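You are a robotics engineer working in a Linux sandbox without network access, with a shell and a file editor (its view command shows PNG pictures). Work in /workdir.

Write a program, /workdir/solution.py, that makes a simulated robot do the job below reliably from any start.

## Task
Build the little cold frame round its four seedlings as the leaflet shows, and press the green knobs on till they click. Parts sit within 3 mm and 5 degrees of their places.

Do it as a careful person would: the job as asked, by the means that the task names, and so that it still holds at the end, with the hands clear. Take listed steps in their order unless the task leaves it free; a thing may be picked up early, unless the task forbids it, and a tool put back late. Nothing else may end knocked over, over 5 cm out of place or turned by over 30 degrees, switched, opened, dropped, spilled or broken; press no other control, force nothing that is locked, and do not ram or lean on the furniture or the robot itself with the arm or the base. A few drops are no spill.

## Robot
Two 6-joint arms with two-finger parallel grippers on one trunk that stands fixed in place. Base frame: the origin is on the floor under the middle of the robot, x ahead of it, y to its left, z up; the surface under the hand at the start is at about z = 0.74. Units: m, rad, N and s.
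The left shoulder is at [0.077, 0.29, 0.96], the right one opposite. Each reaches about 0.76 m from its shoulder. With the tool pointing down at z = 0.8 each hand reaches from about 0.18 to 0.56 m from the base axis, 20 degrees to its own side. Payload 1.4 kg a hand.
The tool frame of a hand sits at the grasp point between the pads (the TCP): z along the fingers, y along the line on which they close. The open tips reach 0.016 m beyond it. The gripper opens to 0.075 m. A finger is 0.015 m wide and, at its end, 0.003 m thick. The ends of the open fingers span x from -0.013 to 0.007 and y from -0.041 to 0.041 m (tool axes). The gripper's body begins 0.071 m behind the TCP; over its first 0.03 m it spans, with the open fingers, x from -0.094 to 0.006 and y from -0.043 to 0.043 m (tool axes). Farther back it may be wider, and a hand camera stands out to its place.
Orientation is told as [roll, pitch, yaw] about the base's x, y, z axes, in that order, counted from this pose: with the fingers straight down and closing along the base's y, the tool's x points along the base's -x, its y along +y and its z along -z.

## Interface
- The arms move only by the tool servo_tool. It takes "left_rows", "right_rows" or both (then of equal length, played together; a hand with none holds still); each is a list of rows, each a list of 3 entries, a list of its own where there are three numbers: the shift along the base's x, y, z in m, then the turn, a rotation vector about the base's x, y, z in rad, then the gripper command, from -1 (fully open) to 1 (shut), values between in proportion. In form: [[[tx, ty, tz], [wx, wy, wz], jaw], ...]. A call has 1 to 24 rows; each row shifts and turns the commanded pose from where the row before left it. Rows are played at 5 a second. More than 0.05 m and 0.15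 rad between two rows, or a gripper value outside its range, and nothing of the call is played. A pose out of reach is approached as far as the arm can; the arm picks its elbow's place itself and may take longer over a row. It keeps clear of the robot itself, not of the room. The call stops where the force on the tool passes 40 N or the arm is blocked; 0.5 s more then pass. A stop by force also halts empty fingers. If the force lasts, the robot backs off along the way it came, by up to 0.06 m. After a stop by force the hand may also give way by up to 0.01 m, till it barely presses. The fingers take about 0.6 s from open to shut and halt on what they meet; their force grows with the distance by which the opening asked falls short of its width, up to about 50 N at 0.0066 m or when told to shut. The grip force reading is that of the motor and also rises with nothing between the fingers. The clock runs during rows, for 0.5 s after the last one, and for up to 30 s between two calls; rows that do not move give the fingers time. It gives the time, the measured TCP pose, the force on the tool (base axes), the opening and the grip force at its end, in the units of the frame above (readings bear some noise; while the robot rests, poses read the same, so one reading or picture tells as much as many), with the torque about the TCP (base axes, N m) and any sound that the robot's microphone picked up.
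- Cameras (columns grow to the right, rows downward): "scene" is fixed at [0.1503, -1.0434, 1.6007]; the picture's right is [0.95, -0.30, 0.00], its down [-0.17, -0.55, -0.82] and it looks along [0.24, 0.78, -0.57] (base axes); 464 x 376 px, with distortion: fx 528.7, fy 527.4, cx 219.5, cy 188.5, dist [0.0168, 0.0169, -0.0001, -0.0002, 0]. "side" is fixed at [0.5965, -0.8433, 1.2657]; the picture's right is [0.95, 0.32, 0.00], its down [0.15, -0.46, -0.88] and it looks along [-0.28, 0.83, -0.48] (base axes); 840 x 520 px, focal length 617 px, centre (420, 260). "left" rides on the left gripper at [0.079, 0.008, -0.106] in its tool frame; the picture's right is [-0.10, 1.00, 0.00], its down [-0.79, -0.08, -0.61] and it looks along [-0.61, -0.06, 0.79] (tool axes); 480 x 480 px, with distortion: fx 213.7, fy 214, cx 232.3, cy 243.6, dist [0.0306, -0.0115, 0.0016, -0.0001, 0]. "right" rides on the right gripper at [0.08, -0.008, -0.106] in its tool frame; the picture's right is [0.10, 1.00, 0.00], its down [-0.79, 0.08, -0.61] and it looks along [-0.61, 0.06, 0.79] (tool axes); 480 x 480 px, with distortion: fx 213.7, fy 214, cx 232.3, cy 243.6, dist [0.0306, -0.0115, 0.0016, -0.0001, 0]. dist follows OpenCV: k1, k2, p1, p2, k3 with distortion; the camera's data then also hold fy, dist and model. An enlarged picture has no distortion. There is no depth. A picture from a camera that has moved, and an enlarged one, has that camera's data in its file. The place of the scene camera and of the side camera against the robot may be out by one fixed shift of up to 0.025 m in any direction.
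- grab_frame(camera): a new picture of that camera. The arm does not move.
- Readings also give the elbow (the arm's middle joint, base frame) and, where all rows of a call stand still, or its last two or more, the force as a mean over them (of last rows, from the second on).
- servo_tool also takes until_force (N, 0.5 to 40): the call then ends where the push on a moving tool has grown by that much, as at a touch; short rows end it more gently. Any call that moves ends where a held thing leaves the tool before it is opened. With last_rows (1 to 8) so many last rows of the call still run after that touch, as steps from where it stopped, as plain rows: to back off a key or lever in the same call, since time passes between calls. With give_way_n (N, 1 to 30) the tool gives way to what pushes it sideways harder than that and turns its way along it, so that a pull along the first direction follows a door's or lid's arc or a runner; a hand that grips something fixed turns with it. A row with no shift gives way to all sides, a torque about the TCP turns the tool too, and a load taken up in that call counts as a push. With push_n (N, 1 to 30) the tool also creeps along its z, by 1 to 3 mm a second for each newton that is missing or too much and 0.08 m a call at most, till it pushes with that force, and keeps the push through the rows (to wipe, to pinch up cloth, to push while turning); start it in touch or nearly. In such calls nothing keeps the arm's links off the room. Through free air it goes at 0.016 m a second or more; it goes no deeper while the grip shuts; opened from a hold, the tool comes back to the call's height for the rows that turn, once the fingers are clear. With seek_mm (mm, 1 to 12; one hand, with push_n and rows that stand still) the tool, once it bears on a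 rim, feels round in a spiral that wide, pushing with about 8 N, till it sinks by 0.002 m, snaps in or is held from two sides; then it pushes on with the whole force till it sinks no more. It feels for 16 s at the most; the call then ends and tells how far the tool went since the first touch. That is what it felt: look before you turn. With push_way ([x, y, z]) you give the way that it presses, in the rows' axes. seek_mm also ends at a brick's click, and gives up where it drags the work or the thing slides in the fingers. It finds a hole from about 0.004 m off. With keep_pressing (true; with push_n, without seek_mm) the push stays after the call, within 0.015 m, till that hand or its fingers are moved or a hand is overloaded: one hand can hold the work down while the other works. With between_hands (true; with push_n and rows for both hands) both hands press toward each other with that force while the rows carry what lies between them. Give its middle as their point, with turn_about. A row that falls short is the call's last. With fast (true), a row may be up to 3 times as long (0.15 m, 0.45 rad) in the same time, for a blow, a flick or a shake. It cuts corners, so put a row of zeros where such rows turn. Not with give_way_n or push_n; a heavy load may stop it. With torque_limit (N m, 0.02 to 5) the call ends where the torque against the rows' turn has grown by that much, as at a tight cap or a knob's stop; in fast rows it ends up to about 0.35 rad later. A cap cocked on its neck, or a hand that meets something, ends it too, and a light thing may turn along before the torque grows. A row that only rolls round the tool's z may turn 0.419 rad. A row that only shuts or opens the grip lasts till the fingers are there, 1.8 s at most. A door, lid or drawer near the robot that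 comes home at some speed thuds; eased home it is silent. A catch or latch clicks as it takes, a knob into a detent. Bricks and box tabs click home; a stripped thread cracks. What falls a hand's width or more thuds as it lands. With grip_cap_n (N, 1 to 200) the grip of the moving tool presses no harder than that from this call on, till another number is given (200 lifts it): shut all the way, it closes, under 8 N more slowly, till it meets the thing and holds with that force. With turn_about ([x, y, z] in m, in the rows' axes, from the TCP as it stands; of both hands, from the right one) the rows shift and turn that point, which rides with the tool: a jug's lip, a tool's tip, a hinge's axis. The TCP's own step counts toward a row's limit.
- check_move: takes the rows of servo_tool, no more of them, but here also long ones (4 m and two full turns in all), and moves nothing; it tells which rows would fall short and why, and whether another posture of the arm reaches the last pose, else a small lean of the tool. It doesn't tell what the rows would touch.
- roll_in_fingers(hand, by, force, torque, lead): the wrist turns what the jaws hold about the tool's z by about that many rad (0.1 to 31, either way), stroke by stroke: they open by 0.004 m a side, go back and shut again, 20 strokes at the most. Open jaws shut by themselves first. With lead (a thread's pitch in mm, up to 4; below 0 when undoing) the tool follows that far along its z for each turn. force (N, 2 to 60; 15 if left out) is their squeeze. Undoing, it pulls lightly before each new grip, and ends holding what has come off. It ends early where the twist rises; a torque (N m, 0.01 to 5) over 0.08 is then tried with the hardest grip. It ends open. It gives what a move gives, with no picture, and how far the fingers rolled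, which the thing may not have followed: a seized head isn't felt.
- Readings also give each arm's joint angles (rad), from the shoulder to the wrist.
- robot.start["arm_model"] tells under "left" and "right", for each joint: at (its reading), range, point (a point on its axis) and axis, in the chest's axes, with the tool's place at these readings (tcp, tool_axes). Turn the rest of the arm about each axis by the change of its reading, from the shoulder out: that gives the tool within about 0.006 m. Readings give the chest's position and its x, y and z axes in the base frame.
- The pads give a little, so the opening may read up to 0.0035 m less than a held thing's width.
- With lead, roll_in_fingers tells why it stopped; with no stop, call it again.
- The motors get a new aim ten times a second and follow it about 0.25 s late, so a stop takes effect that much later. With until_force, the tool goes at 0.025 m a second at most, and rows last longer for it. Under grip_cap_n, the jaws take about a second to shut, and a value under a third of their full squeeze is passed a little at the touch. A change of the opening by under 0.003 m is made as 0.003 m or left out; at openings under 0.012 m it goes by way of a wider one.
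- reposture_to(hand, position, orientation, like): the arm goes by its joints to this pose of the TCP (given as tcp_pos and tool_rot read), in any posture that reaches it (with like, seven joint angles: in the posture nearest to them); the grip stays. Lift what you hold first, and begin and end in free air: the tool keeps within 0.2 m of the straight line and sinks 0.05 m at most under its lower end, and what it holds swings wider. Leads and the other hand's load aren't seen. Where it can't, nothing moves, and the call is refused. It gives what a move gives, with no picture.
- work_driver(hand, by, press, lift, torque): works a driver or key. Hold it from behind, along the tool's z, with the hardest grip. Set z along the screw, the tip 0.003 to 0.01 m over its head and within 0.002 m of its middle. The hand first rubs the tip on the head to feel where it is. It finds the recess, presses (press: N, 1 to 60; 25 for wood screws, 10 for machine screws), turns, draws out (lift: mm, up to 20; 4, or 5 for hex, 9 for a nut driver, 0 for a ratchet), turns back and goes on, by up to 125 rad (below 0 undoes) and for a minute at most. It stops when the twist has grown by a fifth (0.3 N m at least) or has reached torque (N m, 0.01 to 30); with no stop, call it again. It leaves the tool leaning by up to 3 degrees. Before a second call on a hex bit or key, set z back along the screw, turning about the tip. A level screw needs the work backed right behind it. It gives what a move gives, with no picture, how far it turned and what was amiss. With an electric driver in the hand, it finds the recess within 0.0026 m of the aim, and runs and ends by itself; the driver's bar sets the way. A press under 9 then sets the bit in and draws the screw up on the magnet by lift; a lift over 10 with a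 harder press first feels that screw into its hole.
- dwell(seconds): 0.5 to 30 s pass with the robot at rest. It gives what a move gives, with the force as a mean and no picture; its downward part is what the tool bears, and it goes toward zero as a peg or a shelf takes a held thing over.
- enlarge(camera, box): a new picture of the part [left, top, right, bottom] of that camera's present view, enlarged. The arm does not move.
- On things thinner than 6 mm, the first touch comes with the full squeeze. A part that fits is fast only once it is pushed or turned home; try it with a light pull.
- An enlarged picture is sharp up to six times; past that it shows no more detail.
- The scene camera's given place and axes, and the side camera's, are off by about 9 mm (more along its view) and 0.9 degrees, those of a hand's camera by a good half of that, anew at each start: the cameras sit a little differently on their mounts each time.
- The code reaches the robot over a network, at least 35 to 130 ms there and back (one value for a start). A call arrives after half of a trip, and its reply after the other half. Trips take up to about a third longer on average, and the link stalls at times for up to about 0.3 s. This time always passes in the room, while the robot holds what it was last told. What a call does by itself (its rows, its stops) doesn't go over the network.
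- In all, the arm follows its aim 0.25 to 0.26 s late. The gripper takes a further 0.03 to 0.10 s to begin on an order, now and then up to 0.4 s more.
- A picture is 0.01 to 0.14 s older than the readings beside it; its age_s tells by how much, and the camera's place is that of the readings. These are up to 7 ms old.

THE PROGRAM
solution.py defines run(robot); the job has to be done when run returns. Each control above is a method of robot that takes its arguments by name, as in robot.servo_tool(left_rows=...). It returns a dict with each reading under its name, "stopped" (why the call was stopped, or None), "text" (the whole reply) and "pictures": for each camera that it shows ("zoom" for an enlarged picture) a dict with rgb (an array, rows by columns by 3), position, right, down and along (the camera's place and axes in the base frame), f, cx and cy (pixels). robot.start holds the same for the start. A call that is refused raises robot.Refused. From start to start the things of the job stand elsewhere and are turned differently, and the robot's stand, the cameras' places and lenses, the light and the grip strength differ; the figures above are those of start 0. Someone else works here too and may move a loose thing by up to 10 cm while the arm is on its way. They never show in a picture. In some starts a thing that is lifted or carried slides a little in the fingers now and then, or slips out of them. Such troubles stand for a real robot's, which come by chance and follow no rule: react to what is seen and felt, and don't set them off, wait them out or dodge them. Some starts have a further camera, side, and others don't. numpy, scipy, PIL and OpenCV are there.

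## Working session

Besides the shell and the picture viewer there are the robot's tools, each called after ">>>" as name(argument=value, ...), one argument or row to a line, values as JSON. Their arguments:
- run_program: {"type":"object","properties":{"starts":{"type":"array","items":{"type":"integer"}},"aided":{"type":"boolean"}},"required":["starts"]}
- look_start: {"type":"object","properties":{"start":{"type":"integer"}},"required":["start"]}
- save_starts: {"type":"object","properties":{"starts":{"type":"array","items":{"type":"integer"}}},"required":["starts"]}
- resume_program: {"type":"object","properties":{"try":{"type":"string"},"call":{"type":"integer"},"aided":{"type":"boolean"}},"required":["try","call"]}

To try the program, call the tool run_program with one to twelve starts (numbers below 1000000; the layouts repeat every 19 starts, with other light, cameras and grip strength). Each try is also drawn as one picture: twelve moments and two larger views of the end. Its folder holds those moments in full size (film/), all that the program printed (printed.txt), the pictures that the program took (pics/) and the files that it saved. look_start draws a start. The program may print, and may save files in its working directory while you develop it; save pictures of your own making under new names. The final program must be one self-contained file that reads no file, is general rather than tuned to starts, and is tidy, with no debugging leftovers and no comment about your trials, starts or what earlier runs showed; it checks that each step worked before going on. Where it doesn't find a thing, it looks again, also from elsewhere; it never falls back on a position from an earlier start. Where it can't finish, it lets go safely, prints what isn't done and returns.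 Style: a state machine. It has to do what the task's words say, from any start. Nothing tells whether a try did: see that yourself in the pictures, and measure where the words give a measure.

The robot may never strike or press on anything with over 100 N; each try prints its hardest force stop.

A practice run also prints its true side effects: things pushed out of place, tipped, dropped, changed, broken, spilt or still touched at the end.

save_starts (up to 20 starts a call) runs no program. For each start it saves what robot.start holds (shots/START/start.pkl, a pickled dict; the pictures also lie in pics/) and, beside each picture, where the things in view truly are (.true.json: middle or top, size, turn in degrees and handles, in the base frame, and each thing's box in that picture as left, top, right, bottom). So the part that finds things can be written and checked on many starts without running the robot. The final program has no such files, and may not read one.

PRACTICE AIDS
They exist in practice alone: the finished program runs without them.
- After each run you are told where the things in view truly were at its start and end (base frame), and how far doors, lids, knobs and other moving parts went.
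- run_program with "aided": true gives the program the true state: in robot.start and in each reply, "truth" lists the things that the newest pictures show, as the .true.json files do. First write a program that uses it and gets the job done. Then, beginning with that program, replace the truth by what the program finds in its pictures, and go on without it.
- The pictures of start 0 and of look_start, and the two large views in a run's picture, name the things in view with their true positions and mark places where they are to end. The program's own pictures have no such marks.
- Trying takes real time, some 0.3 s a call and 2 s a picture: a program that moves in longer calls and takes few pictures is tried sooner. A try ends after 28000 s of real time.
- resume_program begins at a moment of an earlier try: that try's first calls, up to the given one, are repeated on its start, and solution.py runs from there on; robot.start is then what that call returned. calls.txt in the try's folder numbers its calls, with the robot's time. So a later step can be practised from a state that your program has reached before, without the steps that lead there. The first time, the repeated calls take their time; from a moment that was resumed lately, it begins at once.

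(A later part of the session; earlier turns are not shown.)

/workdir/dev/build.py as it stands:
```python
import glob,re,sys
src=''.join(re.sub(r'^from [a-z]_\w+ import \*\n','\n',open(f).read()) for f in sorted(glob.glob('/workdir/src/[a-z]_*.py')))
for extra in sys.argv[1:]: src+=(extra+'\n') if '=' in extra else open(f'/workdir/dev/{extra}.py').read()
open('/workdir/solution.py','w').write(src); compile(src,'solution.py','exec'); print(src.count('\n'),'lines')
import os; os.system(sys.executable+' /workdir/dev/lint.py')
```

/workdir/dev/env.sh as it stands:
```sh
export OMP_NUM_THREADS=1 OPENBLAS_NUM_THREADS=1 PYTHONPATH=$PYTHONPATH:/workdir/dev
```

```bash
cd /workdir; ls; du -sh /workdir; cd dev; . ./env.sh; python build.py; wc /workdir/solution.py; head -60 /workdir/solution.py
```

```text
dev
pics
runs
shots
solution.py
src
src_058
src_062
src_065
src_071
src_074
start0
view
9.8G	/workdir
unused globals [] unused attrs ['passable', 'tilt', 'misfits', 'evidence', 'legs', 'on_sheet', 'stubs', 'unpack', 'tool', 'sink', 'effort']
lint ok
2445 lines
  2445  15419 127173 /workdir/solution.py
"""Builds the cold frame round its four seedlings.

The hand cameras first calibrate the arms and find the parts. Then pots, posts, panes, top frame, knobs and
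lids go in, in the leaflet's order. Each part is measured against its seat on its way in and once it has been
let go, and each knob is pressed till it clicks. The state machine is the class Job, at the end of this file.
"""

import collections
import itertools

import cv2
import numpy as np
from scipy.optimize import least_squares
from scipy.sparse.csgraph import dijkstra
from scipy.spatial import ConvexHull
from scipy.spatial.transform import Rotation

# ----------------------------------------------------------------------------
# Poses: 4 x 4 matrices, single or stacked. Lengths are in metres.
# ----------------------------------------------------------------------------

MM = 0.001
DEG = np.pi / 180
TABLE = 0.74


def shift(x=0.0, y=0.0, z=0.0):
    offset = np.stack(np.broadcast_arrays(x, y, z), -1)
    pose = np.tile(np.eye(4), offset.shape[:-1] + (1, 1))
    pose[..., :3, 3] = offset
    return pose


def turn(axis, angle):
    i, j = {'x': (1, 2), 'y': (2, 0), 'z': (0, 1)}[axis]
    pose = np.tile(np.eye(4), np.shape(angle) + (1, 1))
    pose[..., i, i] = pose[..., j, j] = np.cos(angle)
    pose[..., j, i] = np.sin(angle)
    pose[..., i, j] = -np.sin(angle)
    return pose


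def twist(step):
    """The pose that six numbers give: a shift and a rotation vector."""
    step = np.array(step, float)
    pose = shift(step[..., 0], step[..., 1], step[..., 2])
    pose[..., :3, :3] = Rotation.from_rotvec(step[..., 3:]).as_matrix()
    return pose


def untwist(pose):
    return np.concatenate([pose[..., :3, 3], Rotation.from_matrix(pose[..., :3, :3]).as_rotvec()], -1)


def inverse(pose):
    return np.linalg.inv(pose)


def carry(pose, points):
    return points @ np.swapaxes(pose[..., :3, :3], -1, -2) + pose[..., None, :3, 3]
```

```bash
cd /workdir; du -sh * | sort -h; df -h . | tail -1; ls runs | tail -30; du -sh runs/* | sort -h | tail -15
```

```text
4.0K	NOTES.md
4.0K	pics
128K	solution.py
132K	src_058
136K	src_062
140K	src
140K	src_065
140K	src_071
140K	src_074
152K	dev
1.7M	start0
4.0M	view
158M	shots
9.6G	runs
/dev/vda        252G   12G   70G  14% /
074_start215
074_start216
074_start222
074_start241
074_start260
077_start211
077_start217
077_start218
077_start219
077_start220
077_start221
077_start223
077_start224
077_start225
077_start226
077_start227
077_start241
078_start227
079_start228
079_start229
079_start230
079_start231
079_start232
079_start233
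079_start234
079_start235
079_start236
079_start237
079_start238
079_start239
7.6M	runs/062_start154
7.6M	runs/065_start165
7.6M	runs/074_start213
600M	runs/079_start234
656M	runs/079_start239
710M	runs/079_start236
726M	runs/079_start229
728M	runs/079_start230
732M	runs/079_start235
745M	runs/079_start233
762M	runs/079_start231
805M	runs/079_start237
821M	runs/079_start238
879M	runs/079_start232
909M	runs/079_start228
```

```bash
cd /workdir; grep -n -i -E "start[s ]|trial|earlier|run [0-9]|debug|pickle|open\(|imwrite|truth|TODO|harness" solution.py | head -40; grep -n "print(" solution.py
```

```text
136:    places = (start + along[:, None] * (end - start)) * MM
618:    """Draws each of the trial steps toward the nearest edges. Gives the best one, and how well each sample lies on an edge."""
662:def best_fit(node, starts, freedoms, things, views, others, handicap=0.0):
663:    """Fits with the node at each of the offsets and keeps the best match. The first start has the handicap for it."""
664:    known, trials = {other: other.offset for other in [node, *freedoms]}, []
665:    for start in starts:
670:        trials.append((moved[0] + moved[1:].max(initial=0) - handicap * bool(trials), shares, [other.offset for other in known]))
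671:    _, shares, offsets = max(trials, key=lambda trial: trial[0])
1309:        start = np.r_[self.base.pose[:2, 3], heading(self.base.pose), np.ravel([arm.errors / ERROR_SIZES for arm in self.arms])]
1704:        guesses = np.concatenate([legs(slice(start, start + 50), None)[1] for start in range(0, len(stops), 50)])
1706:        for start in range(0, min(len(order), 80), 16):
1707:            likely = order[start:start + 16]
1968:        print(f'Setback: {trouble}.')
2423:        print('Stopped after too many setbacks.')
2438:            print(f'Not done: {", ".join(left) or "all of it"}.')
2440:            print('Done: all parts are in their places, and each knob has clicked.')
```

```bash
cd /workdir; for d in runs/079_*; do rm -rf $d/pics $d/fits $d/film; done; ls runs/079_start228 | head; du -sh runs; sed -n 1780,2120p solution.py
```

```text
cal.pkl
calls.txt
film.png
glides.txt
printed.txt
snaps
solution.py
trace.txt
798M	runs
            if (picks + places).min() < picks.min() + RELAY:
                return self.move_of(things[i], seats[j], picks + places)
            move = self.plan_relay(things[i], self.stops(things[i]), places)
            if move:
                return move
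        return None

    def plan_fetch(self, things):
        """A move that takes a knob among the things by its round head, however it lies, to lay it down in the open.

        Beside a wall the hand may sway, or open wide and take the knob off its middle, at worst wedging it from the wall with a finger.
        """
        bearing, tilt, sway = grid(range(0, 360, 15), range(-24, 61, 12), either_way(12, 24, 36)).T * DEG
        handling, move, least = HANDLING['knob'], None, np.inf
        for thing, arm, aside in itertools.product([thing for thing in things if thing.kind == 'knob'], self.arms, either_way(18 * MM, 30 * MM)):
            tools = hand_pose(thing.mark(), bearing, tilt) @ turn('x', sway) @ shift(2 * MM, aside, -10 * MM)
            costs = rate(arm, tools, handling.lift, min(handling.opening + 2 * abs(aside), OPEN), self.fixtures(thing), 0.5)
            costs += 0.22 * abs(aside) / MM + 4 * abs(sway) + 2 * abs(tools[:, :3, 1] @ thing.pose[:3, 2])
            for failure in self.failures:
                costs += 3 * (failure.thing is thing) * (norm(step_between(thing.pose @ failure.grasp, tools)[:, 3:]) < 20 * DEG)
            if costs.min() < least and self.shifts[thing] < 7:
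                move, least = Move(arm, thing, inverse(standing(thing.pose)) @ tools[costs.argmin()], None), costs.min()
        if move:
            self.shifts[move.thing] += 1
        return move

    def home(self, holder):
        """Where the base or the rack would stand if it had not been slid."""
        return holder.pose @ self.ways_home.get(holder, np.eye(4))

    def stray(self, holder, poses):
        """How far the poses are from the holder's home, in place and in turn, as shares of how far it may be left."""
        offsets = inverse(self.home(holder)) @ poses
        return np.stack([norm(offsets[..., :2, 3]) / (45 * MM), abs(heading(offsets)) / (27 * DEG)])

    def slides(self, holder):
        """For each slide of the holder, none first: the poses that it gets to at the most and at the least, and the cost."""
        slides = SLIDES[holder.kind]
        x, y, yaw = np.stack([slides, slides - slides.clip(-TRAIL, TRAIL)], 1).T
        poses = holder.pose @ turn('z', yaw * DEG / 2) @ shift(x * MM, y * MM) @ turn('z', yaw * DEG / 2)
        steps = step_between(holder.pose, poses[0])
        group = self.riders(holder)
        others = [other for other in self.things if other not in group]
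        room = np.min([clearance([Thing(part.kind, stepped(holder.pose, share * steps) @ inverse(holder.pose) @ part.pose)
                                  for part in group], others, table=False) for share in (1 / 3, 2 / 3, 1)], axis=0)
        stray = self.stray(holder, poses).max(1)
        costs = 2 + (1.35 if holder is self.base else 0.8) * stray.sum(0) + 0.4 * (0.005 - room).clip(0, None) / MM
        costs += np.where(self.on_table(poses[0]) & (self.shifts[holder] < 7), 3 * bool(self.shifts[holder]), np.inf)
        costs[0] = 0
        return poses, costs + ASTRAY * (stray.max(0) > 1)

    def efforts(self, bases, racks):
        """What the posts, the panes and the frame would cost, for each pose of the base and each slide of the pane rack."""
        total = 0
        for kind in ('post', 'short pane', 'long pane', 'frame'):
            things, seats = self.ready(kind), self.free_seats(kind)
            if things and seats:
                sources = [racks @ standing(thing.offset) if thing.parent in self.all('pane rack') else standing(thing.pose)[None, None]
                           for thing in things]
                picks = self.pick_costs(kind, np.stack(np.broadcast_arrays(*sources), 2))
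                places = self.place_costs(HANDLING[kind], bases[:, None] @ [seat.offset for seat in seats], seats[0].hover)
                total = total + cheapest_pairing(np.array([pairing_costs(picks, place) for place in places]))
        return total.max(1)

    def plan_slide(self, kind):
        """A move that slides the empty base, or the rack by a pane: to bring parts and seats into easy reach, or back home."""
        rack, = self.all('pane rack')
        if len(self.riders(self.base)) == 1:
            holder, handles, (poses, costs), (racks, rack_costs) = self.base, [self.base], self.slides(self.base), self.slides(rack)
            costs += (self.efforts(poses[0], racks) + rack_costs).min(1)
        elif 'pane' in kind:
            holder, handles, (poses, costs) = rack, self.riders(rack)[1:], self.slides(rack)
            costs += self.efforts(self.base.pose[None], poses)[0]
        else:
            return None
        picks = {handle: self.picks(handle) for handle in handles}
        for pose in poses[0, np.argsort(costs)[:(costs < costs[0]).sum()]]:
            grips = {handle: cost + self.pick_costs(handle.kind, pose @ inverse(holder.pose) @ standing(handle.pose))
                     for handle, cost in picks.items()}
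            for handle in sorted(grips, key=lambda handle: grips[handle].min()):
                if np.isfinite(grips[handle].min()):
                    return self.move_of(handle, Node(pose), grips[handle])
        return self.plan_handle(rack, *handles) if holder is rack and len(handles) == 1 else None

    def plan_handle(self, rack, pane):
        """A move that puts the last pane into the nearest slot of a rack that is astray, to slide it back by."""
        stops = [stop for stop in self.stops(pane) if stop.parent is rack]
        nearest = min(stops, key=lambda stop: (self.home(rack) @ stop.offset)[0, 3])
        if self.stray(rack, rack.pose).max() > 1 and norm((nearest.pose - pane.pose)[:3, 3]) > 0.03:
            return self.plan_relay(pane, [nearest], np.zeros(1))
        return None


# ----------------------------------------------------------------------------
# The job, as a state machine: each state is a method that returns the next one.
#
#   wake -> survey -> choose -> grasp -> carry -> insert -> (press) -> release -> verify -> choose ...
#   grasp -> slide or lay_down -> choose;  choose -> inspect -> choose;  choose -> finish -> report
#   after a setback: recover -> choose -> survey, or give_up -> finish -> report
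# ----------------------------------------------------------------------------

SETBACKS, PRESSES, SLACK_GRIP = 14, 3, 2.0


class Lost(Trouble):
    """A thing is not where it should be."""

    def __init__(self, thing):
        super().__init__(f'the {thing.kind} is not where it should be', thing)


def is_flat(thing):
    return thing.kind not in ('pot', 'knob', 'lid')


def grip_doubt(thing, size=1.0):
    """How a held thing may lie otherwise between the pads."""
    sway = 0.2 if is_flat(thing) else size
    return spread(2 * size, 0.25, 2 * size, sway, 2 * size, sway, about=inverse(thing.offset))


def seat_doubt(thing):
    """How a thing may stand otherwise where it has been put."""
    return spread(1, 1, 1, 1, 1, 1 * bool(thing.shape.symmetry))


def straighten(thing):
    """A flat thing lies flat between the pads: takes the rest out of its offset in the hand."""
    if is_flat(thing):
        tool = inverse(thing.offset)
        axis = np.eye(3)[abs(tool[:3, 1]).argmax()]
        axis *= axis @ tool[:3, 1] / abs(axis @ tool[:3, 1])
        thing.offset = inverse(stepped(tool, [*-axis * (axis @ tool[:3, 3]), *np.cross(tool[:3, 1], axis)]))


def pivot(thing, offset):
    """How far a pane has turned between the pads since it lay at this offset."""
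    return lean(inverse(offset) @ thing.offset) * ('pane' in thing.kind)


def off_middle(thing, offset, grasp):
    """How far a thing at this offset in the hand lies from the middle between the pads."""
    return Thing(thing.kind, offset).mark()[1] if thing.kind == 'knob' else (offset @ grasp)[1, 3]


def foot_misses(thing, goal):
    """For the corners of the thing's foot: the way from where they would be at the goal to where they are."""
    corners = np.vstack(thing.shape.solids)
    foot = corners[corners[:, 2] < corners[:, 2].min() + 1 * MM] * ((1, 1, 1) if thing.shape.symmetry else (0, 0, 1))
    return carry(thing.pose, foot) - carry(goal, foot)


def level_miss(thing, goal):
    return norm(foot_misses(thing, goal)[:, :2]).max()


def sits_on(thing, seat):
    """Whether the thing is in its seat, turned any of the ways that look alike."""
    off, symmetry = inverse(seat.pose) @ thing.pose, thing.shape.symmetry or 1e-6
    turned = (heading(off) + symmetry / 2) % symmetry - symmetry / 2
    return norm(off[:3, 3]) < 3 * MM and np.hypot(lean(off), turned) < 5 * DEG


def has_clicked(arm):
    return 'snap' in arm.heard or 'click' in arm.heard


class Job(Planner):
    def __init__(self, robot):
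        super().__init__(robot)
        self.move, self.origin, self.goal, self.anchor = None, None, None, None
        self.troubles, self.surveys, self.surveyed, self.lost = [], 0, False, []
        self.unpressed, self.clicked = [], set()
        self.unchecked = [['pot'], ['pot', 'post'], ['lid']]

    def run(self):
        """Any fault in a state counts as a setback, so that the job never ends with a part in a hand."""
        state = self.wake
        while state:
            try:
                state = state()
            except Trouble as trouble:
                state = self.set_back(trouble)
            except Exception as error:
                state = self.set_back(Trouble(f'a step could not be worked out: {error}'))

    def set_back(self, trouble):
        """Notes a trouble, and gives the state that follows it."""
        print(f'Setback: {trouble}.')
        self.troubles.append(trouble.with_traceback(None))
        if len(self.troubles) <= SETBACKS:
            return self.recover
        return self.give_up if len(self.troubles) == SETBACKS + 1 else self.report

    # Before the building.

    def wake(self):
        """Calibrates each arm by looking at the base from many postures."""
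        self.park_both()
        sightings, tips, misfits, self.base = [], {}, np.zeros(0), None
        for arm in self.arms:
            self.find_base(arm)
            for count, _ in enumerate(self.tour(arm, self.varied_postures(arm, 7 + len(self.troubles)))):
                if arm not in tips and (seen := self.sight_fingers(arm)) is not None:
                    tips[arm] = seen
                view = self.look(arm, self.base.corners(), 25)
                pose = self.sight_base(view)
                if pose is not None:
                    pose = pose @ turn('z', np.pi * (pose[:2, 0] @ self.base.pose[:2, 0] < 0))
                    sightings.append((arm, arm.read_joints(), inverse(view.pose) @ pose))
                if sightings and (count == 1 or count >= 6):
                    misfits = self.calibrate(sightings, tips)
            self.park(arm)
        if len(tips) < 2 or (misfits < 6).sum() < 0.8 * max(14, len(misfits)):
            raise Trouble('the arms are not calibrated')
        self.things.append(self.base)
        self.lay_out_seats()
        return self.survey

    def half_table(self, arm):
        return grid(np.arange(0.24, 0.8, 0.04), np.arange(-0.1, 0.6, 0.04) * -arm.side, [TABLE])

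    def find_base(self, arm):
        middle = grid(np.arange(0.3, 0.6, 0.04), np.arange(-0.15, 0.3, 0.04), [TABLE])
        for _ in self.tour(arm, self.cover(arm, middle, 3 + len(self.troubles))):
            pose = self.sight_base(self.look(arm))
            if pose is not None:
                self.base = self.base or Thing('base', upright(pose, TABLE + BOARD * MM))
                return
        raise Trouble('the base is not to be seen')

    def survey(self):
        """Finds whatever is not known yet, and the holders anew. Each survey looks from more places than the last."""
        self.surveys += 1
        self.park_both()
        views = []
        for arm in self.arms:
            arm.opening = 0.0
            views += [self.look(arm) for _ in self.tour(arm, self.cover(arm, self.half_table(arm), min(3 + self.surveys, 7)))]
            self.park(arm)
        for holder in [self.base] + self.racks():
            self.find_again(holder, views)
        for kind in GREENS:
            spots = Spots(kind, views)
            self.lost += [thing for thing in self.loose(kind) if thing not in self.lost and spots.votes(thing.mark()[None]) < Spots.LEAST]
        for kind in self.missing():
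            self.spot(kind, views)
        if self.missing():
            raise Trouble(f'a {self.missing()[0]} is not to be seen')
        for rack in self.racks():
            if len(self.riders(rack)) > 1:
                self.check_rack(rack)
        if self.table is None:
            self.outline_table()
        for thing in list(self.lost):
            if self.seek(thing, views, [other for other in self.things if other not in self.lost]):
                self.lost.remove(thing)
        if self.lost:
            raise Trouble(f'a {self.lost[0].kind} is not to be found')
        self.surveyed = True
        return self.choose

    # One part after another.

    def choose(self):
        self.move = None
        if not self.surveyed:
            return self.survey
        if any('pop' in arm.heard for arm in self.arms):
            self.unpressed = [seat for seat in self.seats['knob'] if seat.part]
        for arm in self.arms:
            arm.heard = ''
        kind = next((kind for kind in self.seats if self.free_seats(kind)), None)
        if self.unpressed:
            self.move = self.plan_press(self.unpressed[0])
        elif self.unchecked and not any(map(self.free_seats, self.unchecked[0])):
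            return self.inspect
        elif kind:
            self.move = (self.plan_righting() or self.plan_freeing() or self.plan_clearing(slide := self.plan_slide(kind)) or slide
                         or self.plan_move(kind) or self.plan_fetch(self.loose(kind)))
            if not self.move:
                raise Trouble(f'no grasp gets a {kind} to its place', self.loose(kind)[0])
        return self.grasp if self.move else self.finish

    def reach(self, arm, tool, rise):
        """Takes the hand to a height above the tool pose."""
        postures = arm.posture(shift(z=np.array([0, rise])) @ tool)[0]
        self.make_way(arm, postures)
        if not self.travel(arm, postures[1]):
            raise Trouble(f'the {arm.name} arm finds no clear way')

    def views(self, arms, points):
        return [self.look(arm, points, 25) for arm in arms]

    def sight(self, arms, thing, size=1.0):
        """Measures a thing that stands on the table or in its holder. Tells whether it is there."""
        views = self.views(arms, thing.corners())
        return self.match(views, thing, size * holder_doubt(thing), thing.parent, CERTAIN * (size >= 1))[0] >= FOUND

    def close_in(self):
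        """Takes the open hand round the thing. A knob's lean hardly shows, so there the hand only follows its head."""
        arm, thing, grasp, _ = self.move
        planned, lift, eyes = Thing(thing.kind, standing(thing.pose)), HANDLING[thing.kind].lift, [arm]

        def tool():
            return (shift(*thing.mark() - planned.mark()) @ planned.pose if thing.kind == 'knob' else standing(thing.pose)) @ grasp

        self.reach(arm, tool(), lift)
        if not self.sight(eyes, thing):
            eyes.append(self.other(arm))
            self.watch(eyes[1], thing.corners(), 40 * DEG, past=self.riders(self.base))
            if not self.sight(eyes, thing):
                raise Lost(thing)
            self.reach(arm, tool(), lift)
        for _ in range(3):
            arm.bring(tool(), until_force=12)
            self.sight(eyes, thing, 0.4)
            miss = norm((tool() - arm.hand.pose)[:3, 3] * (1, 1, 0.7))
            if miss < 1.8 * MM:
                return
        if miss > 6 * MM:
            raise Trouble(f'the {arm.name} hand does not get round the {thing.kind}', thing)

    def grasp(self):
        arm, thing, grasp, seat = self.move
        handling = handling_at(thing.kind, thing.pose) if seat else HANDLING[thing.kind]
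        arm.opening = min(handling.opening + 2 * abs(off_middle(thing, inverse(grasp), grasp)), OPEN)
        self.close_in()
        offset = inverse(arm.hand.pose) @ thing.pose
        arm.grip(0.0, grip_cap_n=HANDLING[thing.kind].squeeze)
        self.check_hold(arm, thing)
        if seat and not isinstance(seat, Seat):
            return self.slide
        if seat in self.unpressed:
            self.anchor = arm.hand.pose
            return self.press
        self.origin, lift = Seat(thing.kind, standing(thing.offset), thing.parent), self.lift(thing)
        thing.parent, thing.offset = arm.hand, shift(y=-off_middle(thing, offset, grasp)) @ offset
        arm.held = thing
        self.unseat(thing)
        stop = arm.glide([[0, 0, height, 0, 0, 0] for height in np.linspace(0, lift, int(lift / 0.04) + 2)[1:]])
```

```bash
cd /workdir; sed -n 2120,2445p solution.py
```

```text
        stop = arm.glide([[0, 0, height, 0, 0, 0] for height in np.linspace(0, lift, int(lift / 0.04) + 2)[1:]])
        if stop:
            raise Trouble(f'the lift of the {thing.kind} was stopped: {stop}')
        return self.carry if seat else self.lay_down

    def lay_down(self):
        """Lays a fetched knob down in the open, and has the table surveyed for how it lies."""
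        self.go_aside()
        self.let_go(*self.move[:2])
        self.lost, self.surveyed = [self.move.thing], False
        return self.choose

    def slide(self):
        arm, handle, _, goal = self.move
        holder = handle.parent or handle
        start, home = holder.pose, self.home(holder)
        self.shifts[holder] += 1
        poses = stepped(start, np.linspace(0, 1, 11)[1:, None] * step_between(start, goal.pose))
        arm.glide(step_between(arm.hand.pose, poses @ inverse(start) @ arm.hand.pose))
        holder.offset = poses[-2]
        arm.grip(HANDLING[handle.kind].opening)
        arm.rise(HANDLING[handle.kind].lift)
        try:
            if holder is not self.base:
                self.check_rack(holder)
            elif not self.sight([arm], holder, 1.5):
                raise Lost(holder)
        finally:
            self.ways_home[holder] = inverse(holder.pose) @ home
        return self.choose

    def holds(self, arm, thing):
        """Whether the fingers, once at rest, are on the thing. One that is carried may have slid till they hold a narrower part of it."""
        if arm.read('grasp_force') < SLACK_GRIP:
            arm.grip(arm.opening)
        width = HANDLING[thing.kind].width
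        widest = width + (2 if self.move.seat else 7) * MM
        narrowest = max(1.5 * MM, (0.5 if arm.held else 0.8) * width - 0.5 * MM)
        return narrowest < arm.read('width') < widest and arm.read('grasp_force') >= SLACK_GRIP

    def check_hold(self, arm, thing):
        if not self.holds(arm, thing):
            raise Lost(thing)

    def turn_costs(self, seat, turns):
        """What it costs to bring the part to the seat as it is held, for each of the ways to turn it there."""
        arm, thing = self.move[:2]
        opening = HANDLING[thing.kind].width + 2 * RELEASE_GAP
        return rate(arm, seat.pose @ turns @ inverse(thing.offset), seat.hover, opening, self.fixtures(thing), 0.1)

    def best_turn(self, seat):
        """How to turn the held part at the seat, or None if the arm can't bring it there."""
        handling = HANDLING[self.move.thing.kind]
        turns = turn('z', np.array(handling.turns) * 2 * np.pi / handling.grasps.shape[1])
        costs = self.turn_costs(seat, turns)
        return Node(turns[costs.argmin()], seat) if np.isfinite(costs.min()) else None

    def carry(self):
        arm, thing, _, seat = self.move
        self.check_hold(arm, thing)
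        straighten(thing)
        self.match(self.views([arm], thing.corners()), thing, grip_doubt(thing), None, FOUND)
        self.goal = self.best_turn(seat)
        if not self.goal:
            raise Trouble(f'the {thing.kind} can not be brought to its place as it is held')
        self.reach(arm, self.goal.pose @ inverse(thing.offset), seat.hover)
        if seat.parent:
            self.watch(self.other(arm), self.scene_points(), 35 * DEG)
        return self.insert

    def scene_points(self):
        """Corners of a box around the seat and the part that hangs over it."""
        thing, seat = self.move.thing, self.move.seat
        corners = np.vstack(thing.shape.solids)
        half = np.maximum(abs(corners[:, :2]).max(0) + 0.012, 0.055 if thing.kind == 'knob' else 0.04)
        return carry(self.goal.pose, block(*half, (-0.01, seat.entry + min(corners[:, 2].max(), 0.05))))

    def measure(self, size=1.0):
        """Measures the part against its seat, with the cameras of both hands. Gives its matching share."""
        arm, thing, _, seat = self.move
        if arm.held:
            self.check_hold(arm, thing)
            straighten(thing)
        freedom = grip_doubt(thing, size) if arm.held else seat_doubt(thing)
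        views = self.views(self.arms if seat.parent else [arm], np.vstack([self.scene_points(), thing.corners()]))
        sure = (CERTAIN if size >= 1 else CONFIRMED) if arm.held else 0.0
        share, holder_share = self.match(views, thing, freedom, seat.parent, sure)
        if 'pane' in thing.kind and share >= FOUND and self.height() > seat.entry + 0.01:
            find_ends(thing, freedom, views, self.things)
        if seat.parent and holder_share < FOUND:
            raise Lost(seat.parent)
        return share

    def align(self, offset, tolerance):
        """Brings the held part to an offset from its seat. Tells False where a pane is held up, or catches and turns between the pads."""
        arm, thing = self.move[:2]
        held, stops = thing.offset, 0
        for attempt in range(7):
            goal = offset @ self.goal.pose
            poised = norm((thing.pose - goal)[:3, 2]) < 3 * DEG and abs((thing.pose - goal)[2, 3]) < 2 * MM
            if poised and level_miss(thing, goal) < tolerance * (1 + 0.1 * attempt):
                break
            stops += bool(arm.bring(goal @ inverse(thing.offset), until_force=10))
            self.measure(0.5)
            if 'pane' in thing.kind and stops > 2 or pivot(thing, held) > 5 * DEG:
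                return False
        return True

    def height(self):
        """How far the part's foot is above its seat, at the highest."""
        return foot_misses(self.move.thing, self.goal.pose)[:, 2].max()

    def lower(self):
        """Lets the part down, at first only into the mouth of its seat. Tells whether it has gone all the way; else it is raised again.

        A part that is held up makes the soft wrist swerve, but a pane turns between the pads instead, so it is looked at.
        A hand that merely trails its command is sent on.
        """
        arm, thing, _, seat = self.move
        self.anchor, orders = arm.hand.pose, []
        home, deep = HANDLING[thing.kind].home, seat.entry > 0.05
        mouth, inside = max(seat.entry - (11 if deep else 7) * MM, -3 * MM), max(seat.entry - 2.5 * MM, 4.5 * MM)

        def sink(level, force):
            orders.append(self.height() - level)
            return arm.rise(-orders[-1], until_force=force), norm((arm.hand.pose - self.anchor)[:2, 3])

        stop, swerve = sink(mouth, 8)
        if self.height() > inside and swerve < 1.6 * MM and arm.load() < 4:
            stop, swerve = sink(mouth, 8)
        if not (stop or deep) and 1 * MM < self.height() < inside and swerve < 3 * MM:
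            sink(-3 * MM, 8)
        self.measure(0.7)
        for force in (8, 10) if deep else [10]:
            if home < self.height() < seat.entry - 3 * MM and level_miss(thing, self.goal.pose) < 4.5 * MM:
                sink(-3 * MM, force)
                self.measure(0.7)
        rests = not seat.parent and home < self.height() < 12 * MM and sink(-3 * MM, 8)[0]
        if rests or has_clicked(arm) or self.height() < home and level_miss(thing, self.goal.pose) < 9 * MM:
            return True
        arm.rise(min(sum(orders), seat.entry + 18 * MM - self.height()) + 2 * MM)
        return False

    def aim(self, attempt):
        """Where to try the seat: each time a little farther from where the cameras have it.

        A knob that meets its peg swerves the way that the fingers point, so it is aimed short.
        """
        ahead = self.move.arm.hand.pose[:2, 2] * (self.move.thing.kind == 'knob')
        aside = 0.3 * max(attempt - 1, 0) * np.array([np.cos(2.4 * attempt), np.sin(2.4 * attempt)]) - 3 * min(norm(ahead), 0.6) * ahead
        return shift(*aside * MM, self.move.seat.entry + 3 * MM)

    def take_stock(self, anew=False):
        """Measures the held part afresh. If it is hard to see, or with anew, the other hand looks from elsewhere."""
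        arm, thing, _, seat = self.move
        if anew or self.measure() < CONFIRMED:
            if seat.parent:
                self.watch(self.other(arm), self.scene_points(), 35 * DEG, anew=True)
            if self.measure() < FOUND:
                raise Trouble(f'the {thing.kind} does not lie in the hand as it should')

    def insert(self):
        """Tries the seat till the part goes in. A pane is lined up above the pegs first, and anew after a hitch on its way down."""
        arm, thing, _, seat = self.move
        self.take_stock()
        held, passed, hitches = thing.offset, False, 0
        for attempt in range(9):
            if 'pane' in thing.kind and not passed:
                self.align(shift(z=seat.hover), 1.5 * MM)
            passed = self.align(self.aim(attempt), 1.0 * MM if seat.parent and thing.kind != 'pot' else 1.4 * MM)
            if not passed:
                hitches += 1
                arm.rise(seat.hover - foot_misses(thing, self.goal.pose)[:, 2].min())
            elif self.lower():
                return self.press if seat in self.seats['knob'] and (has_clicked(arm) or not thing.leans()) else self.release
            self.take_stock(anew=attempt % 3 == 2 or not passed)
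            if hitches > 2 or pivot(thing, held) > 18 * DEG or np.isinf(self.turn_costs(seat, self.goal.offset[None])):
                break
        raise Trouble(f'the {thing.kind} does not go in')

    def press(self):
        """Pushes the knob down, harder and harder, till it clicks. One that has clicked before may stay silent."""
        arm, seat = self.move.arm, self.move.seat
        for force in (6, 11, 16, 20, 24, 27, 30, 33, 35, 35):
            if has_clicked(arm) or arm.bear(force, self.anchor):
                break
        for _ in range(5):
            if arm.load() > 3:
                arm.bear(1, self.anchor)
        if has_clicked(arm):
            self.clicked.add(seat)
            self.unpressed = [other for other in self.unpressed if other is not seat]
        elif seat in self.unpressed:
            self.unpressed.remove(seat)
            self.failures.append(self.move)
        return self.release

    def release(self):
        arm, thing, _, seat = self.move
        arm.grip(HANDLING[thing.kind].width + 2 * RELEASE_GAP)
        arm.held = None
        thing.ride(seat.parent)
        arm.rise(min(seat.hover, 0.06))
        return self.choose if seat.part is thing else self.verify

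    def verify(self):
        """Checks that the part stays where it was put, from further places before it is taken to be amiss."""
        arm, thing, _, seat = self.move
        final, seen = seat in self.seats[thing.kind], False
        for elevation in (None, 55, 35):
            if elevation:
                self.watch(arm, self.scene_points(), elevation * DEG, anew=True)
            thing.offset = seat.offset @ self.goal.offset
            seen = self.measure() >= CONFIRMED
            if seen and (not final or thing.kind == 'knob' or sits_on(thing, seat)):
                break
        else:
            raise Trouble(f'the {thing.kind} is not in its place') if seen else Lost(thing)
        if not final:
            self.put_aside.add(thing)
            return self.choose
        if thing.kind == 'knob' and seat not in self.clicked:
            self.unpressed += [seat] * PRESSES
        seat.part = thing
        if thing.kind == 'frame':
            self.top_out(seat)
        return self.choose

    def inspect(self):
        """Looks a finished step over with both hands. A part that has come out of its place is put in anew."""
        seats = [seat for kind in self.unchecked[0] for seat in self.seats[kind]]
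        points = np.vstack([seats[0].parent.corners()] + [seat.part.corners()[::8] for seat in seats])
        for elevation, anew in ((45, False), (65, True)):
            for arm in self.arms:
                self.watch(arm, points, elevation * DEG, anew)
            views = self.views(self.arms, points)
            shares = [self.match(views, seat.part, seat_doubt(seat.part), seat.parent)[0] for seat in seats]
            seats = [seat for seat, share in zip(seats, shares) if share < CONFIRMED or not sits_on(seat.part, seat)]
            if not seats:
                self.unchecked.pop(0)
                return self.choose
        thing = seats[0].part
        self.unseat(thing)
        raise Lost(thing)

    # Setbacks, and the end.

    def refuge(self):
        """Where to put the held part down: as near as can be to where it came from, and not where that has failed."""
        thing = self.move.thing
        failed = [move.seat.pose for move in self.failures if move.thing is thing and move.seat]

        def effort(stop):
            return norm((stop.pose - self.origin.pose)[:3, 3]) + any(norm((stop.pose - pose)[:3, 3]) < 0.01 for pose in failed)

        return next(filter(self.best_turn, sorted([self.origin] + self.stops(thing), key=effort)[:40]), None)

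    def go_aside(self):
        """Takes the held part over a free place on the table, as upright as the hand can hold it there."""
        arm, thing = self.move[:2]
        x, y, costs = np.reshape([(*stop.pose[:2, 3], stop.cost) for stop in self.table_stops(thing)[::3]], (-1, 3)).T
        tools = hand_pose(np.c_[x, y, 0 * x], np.arctan2(y + 0.3 * arm.side, x), np.array(TILTS)[:, None] * DEG)
        tools = shift(z=TABLE - carry(tools @ thing.offset, np.vstack(thing.shape.solids))[..., 2].min(-1)) @ tools
        costs = costs + lean(tools @ thing.offset) / (5 * DEG) + rate(arm, tools, 0.04, HANDLING[thing.kind].opening, self.fixtures(thing))
        if np.isfinite(costs).any():
            self.reach(arm, tools.reshape(-1, 4, 4)[costs.argmin()], 0.04)

    def recover(self):
        """Frees the hand, putting a held part down, and has the table surveyed anew."""
        lost, self.surveyed = [self.troubles[-1].thing], False
        if not self.seats:
            return self.wake
        if self.move:
            arm, thing, _, seat = self.move
            self.failures.append(self.move)
            near_seat = seat and norm((thing.pose - seat.pose)[:2, 3]) < 0.02
            arm.grip(arm.opening)
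            if arm.held and self.holds(arm, thing):
                if near_seat:
                    arm.rise(np.clip(seat.pose[2, 3] + seat.hover - thing.pose[2, 3], 0, seat.hover))
                refuge = seat and self.refuge()
                if refuge:
                    self.move = self.move._replace(seat=refuge)
                    return self.carry
                self.go_aside()
            elif arm.held and near_seat:
                return self.release
            lost += [thing] * bool(arm.held)
            self.let_go(arm, thing)
        self.lost = [thing for thing in self.loose(*SEATS) if thing in self.lost + lost]
        return self.choose

    def let_go(self, arm, thing):
        """Opens the hand and takes it clear. A part that it still holds is first let down till it rests."""
        handling = HANDLING[thing.kind]
        if arm.held:
            if self.holds(arm, thing):
                arm.rise(TABLE - 3 * MM - thing.corners()[:, 2].min(), until_force=6)
            arm.held, thing.parent, thing.offset = None, self.origin.parent, self.origin.offset
        arm.grip(handling.opening)
        arm.rise(np.clip(0.96 - arm.hand.pose[2, 3], 0, handling.lift))

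    def give_up(self):
        print('Stopped after too many setbacks.')
        if self.move:
            self.let_go(*self.move[:2])
        return self.finish

    def finish(self):
        """Takes the hands clear."""
        self.park_both()
        return self.report

    def report(self):
        left = [f'{len(self.free_seats(kind))} x {kind}' for kind in self.seats if self.free_seats(kind)]
        if self.unpressed or any(seat.part and seat not in self.clicked for seat in self.seats.get('knob', [])):
            left.append('a knob may be loose')
        if left or not self.seats:
            print(f'Not done: {", ".join(left) or "all of it"}.')
        else:
            print('Done: all parts are in their places, and each knob has clicked.')
        return None


def run(robot):
    Job(robot).run()
```

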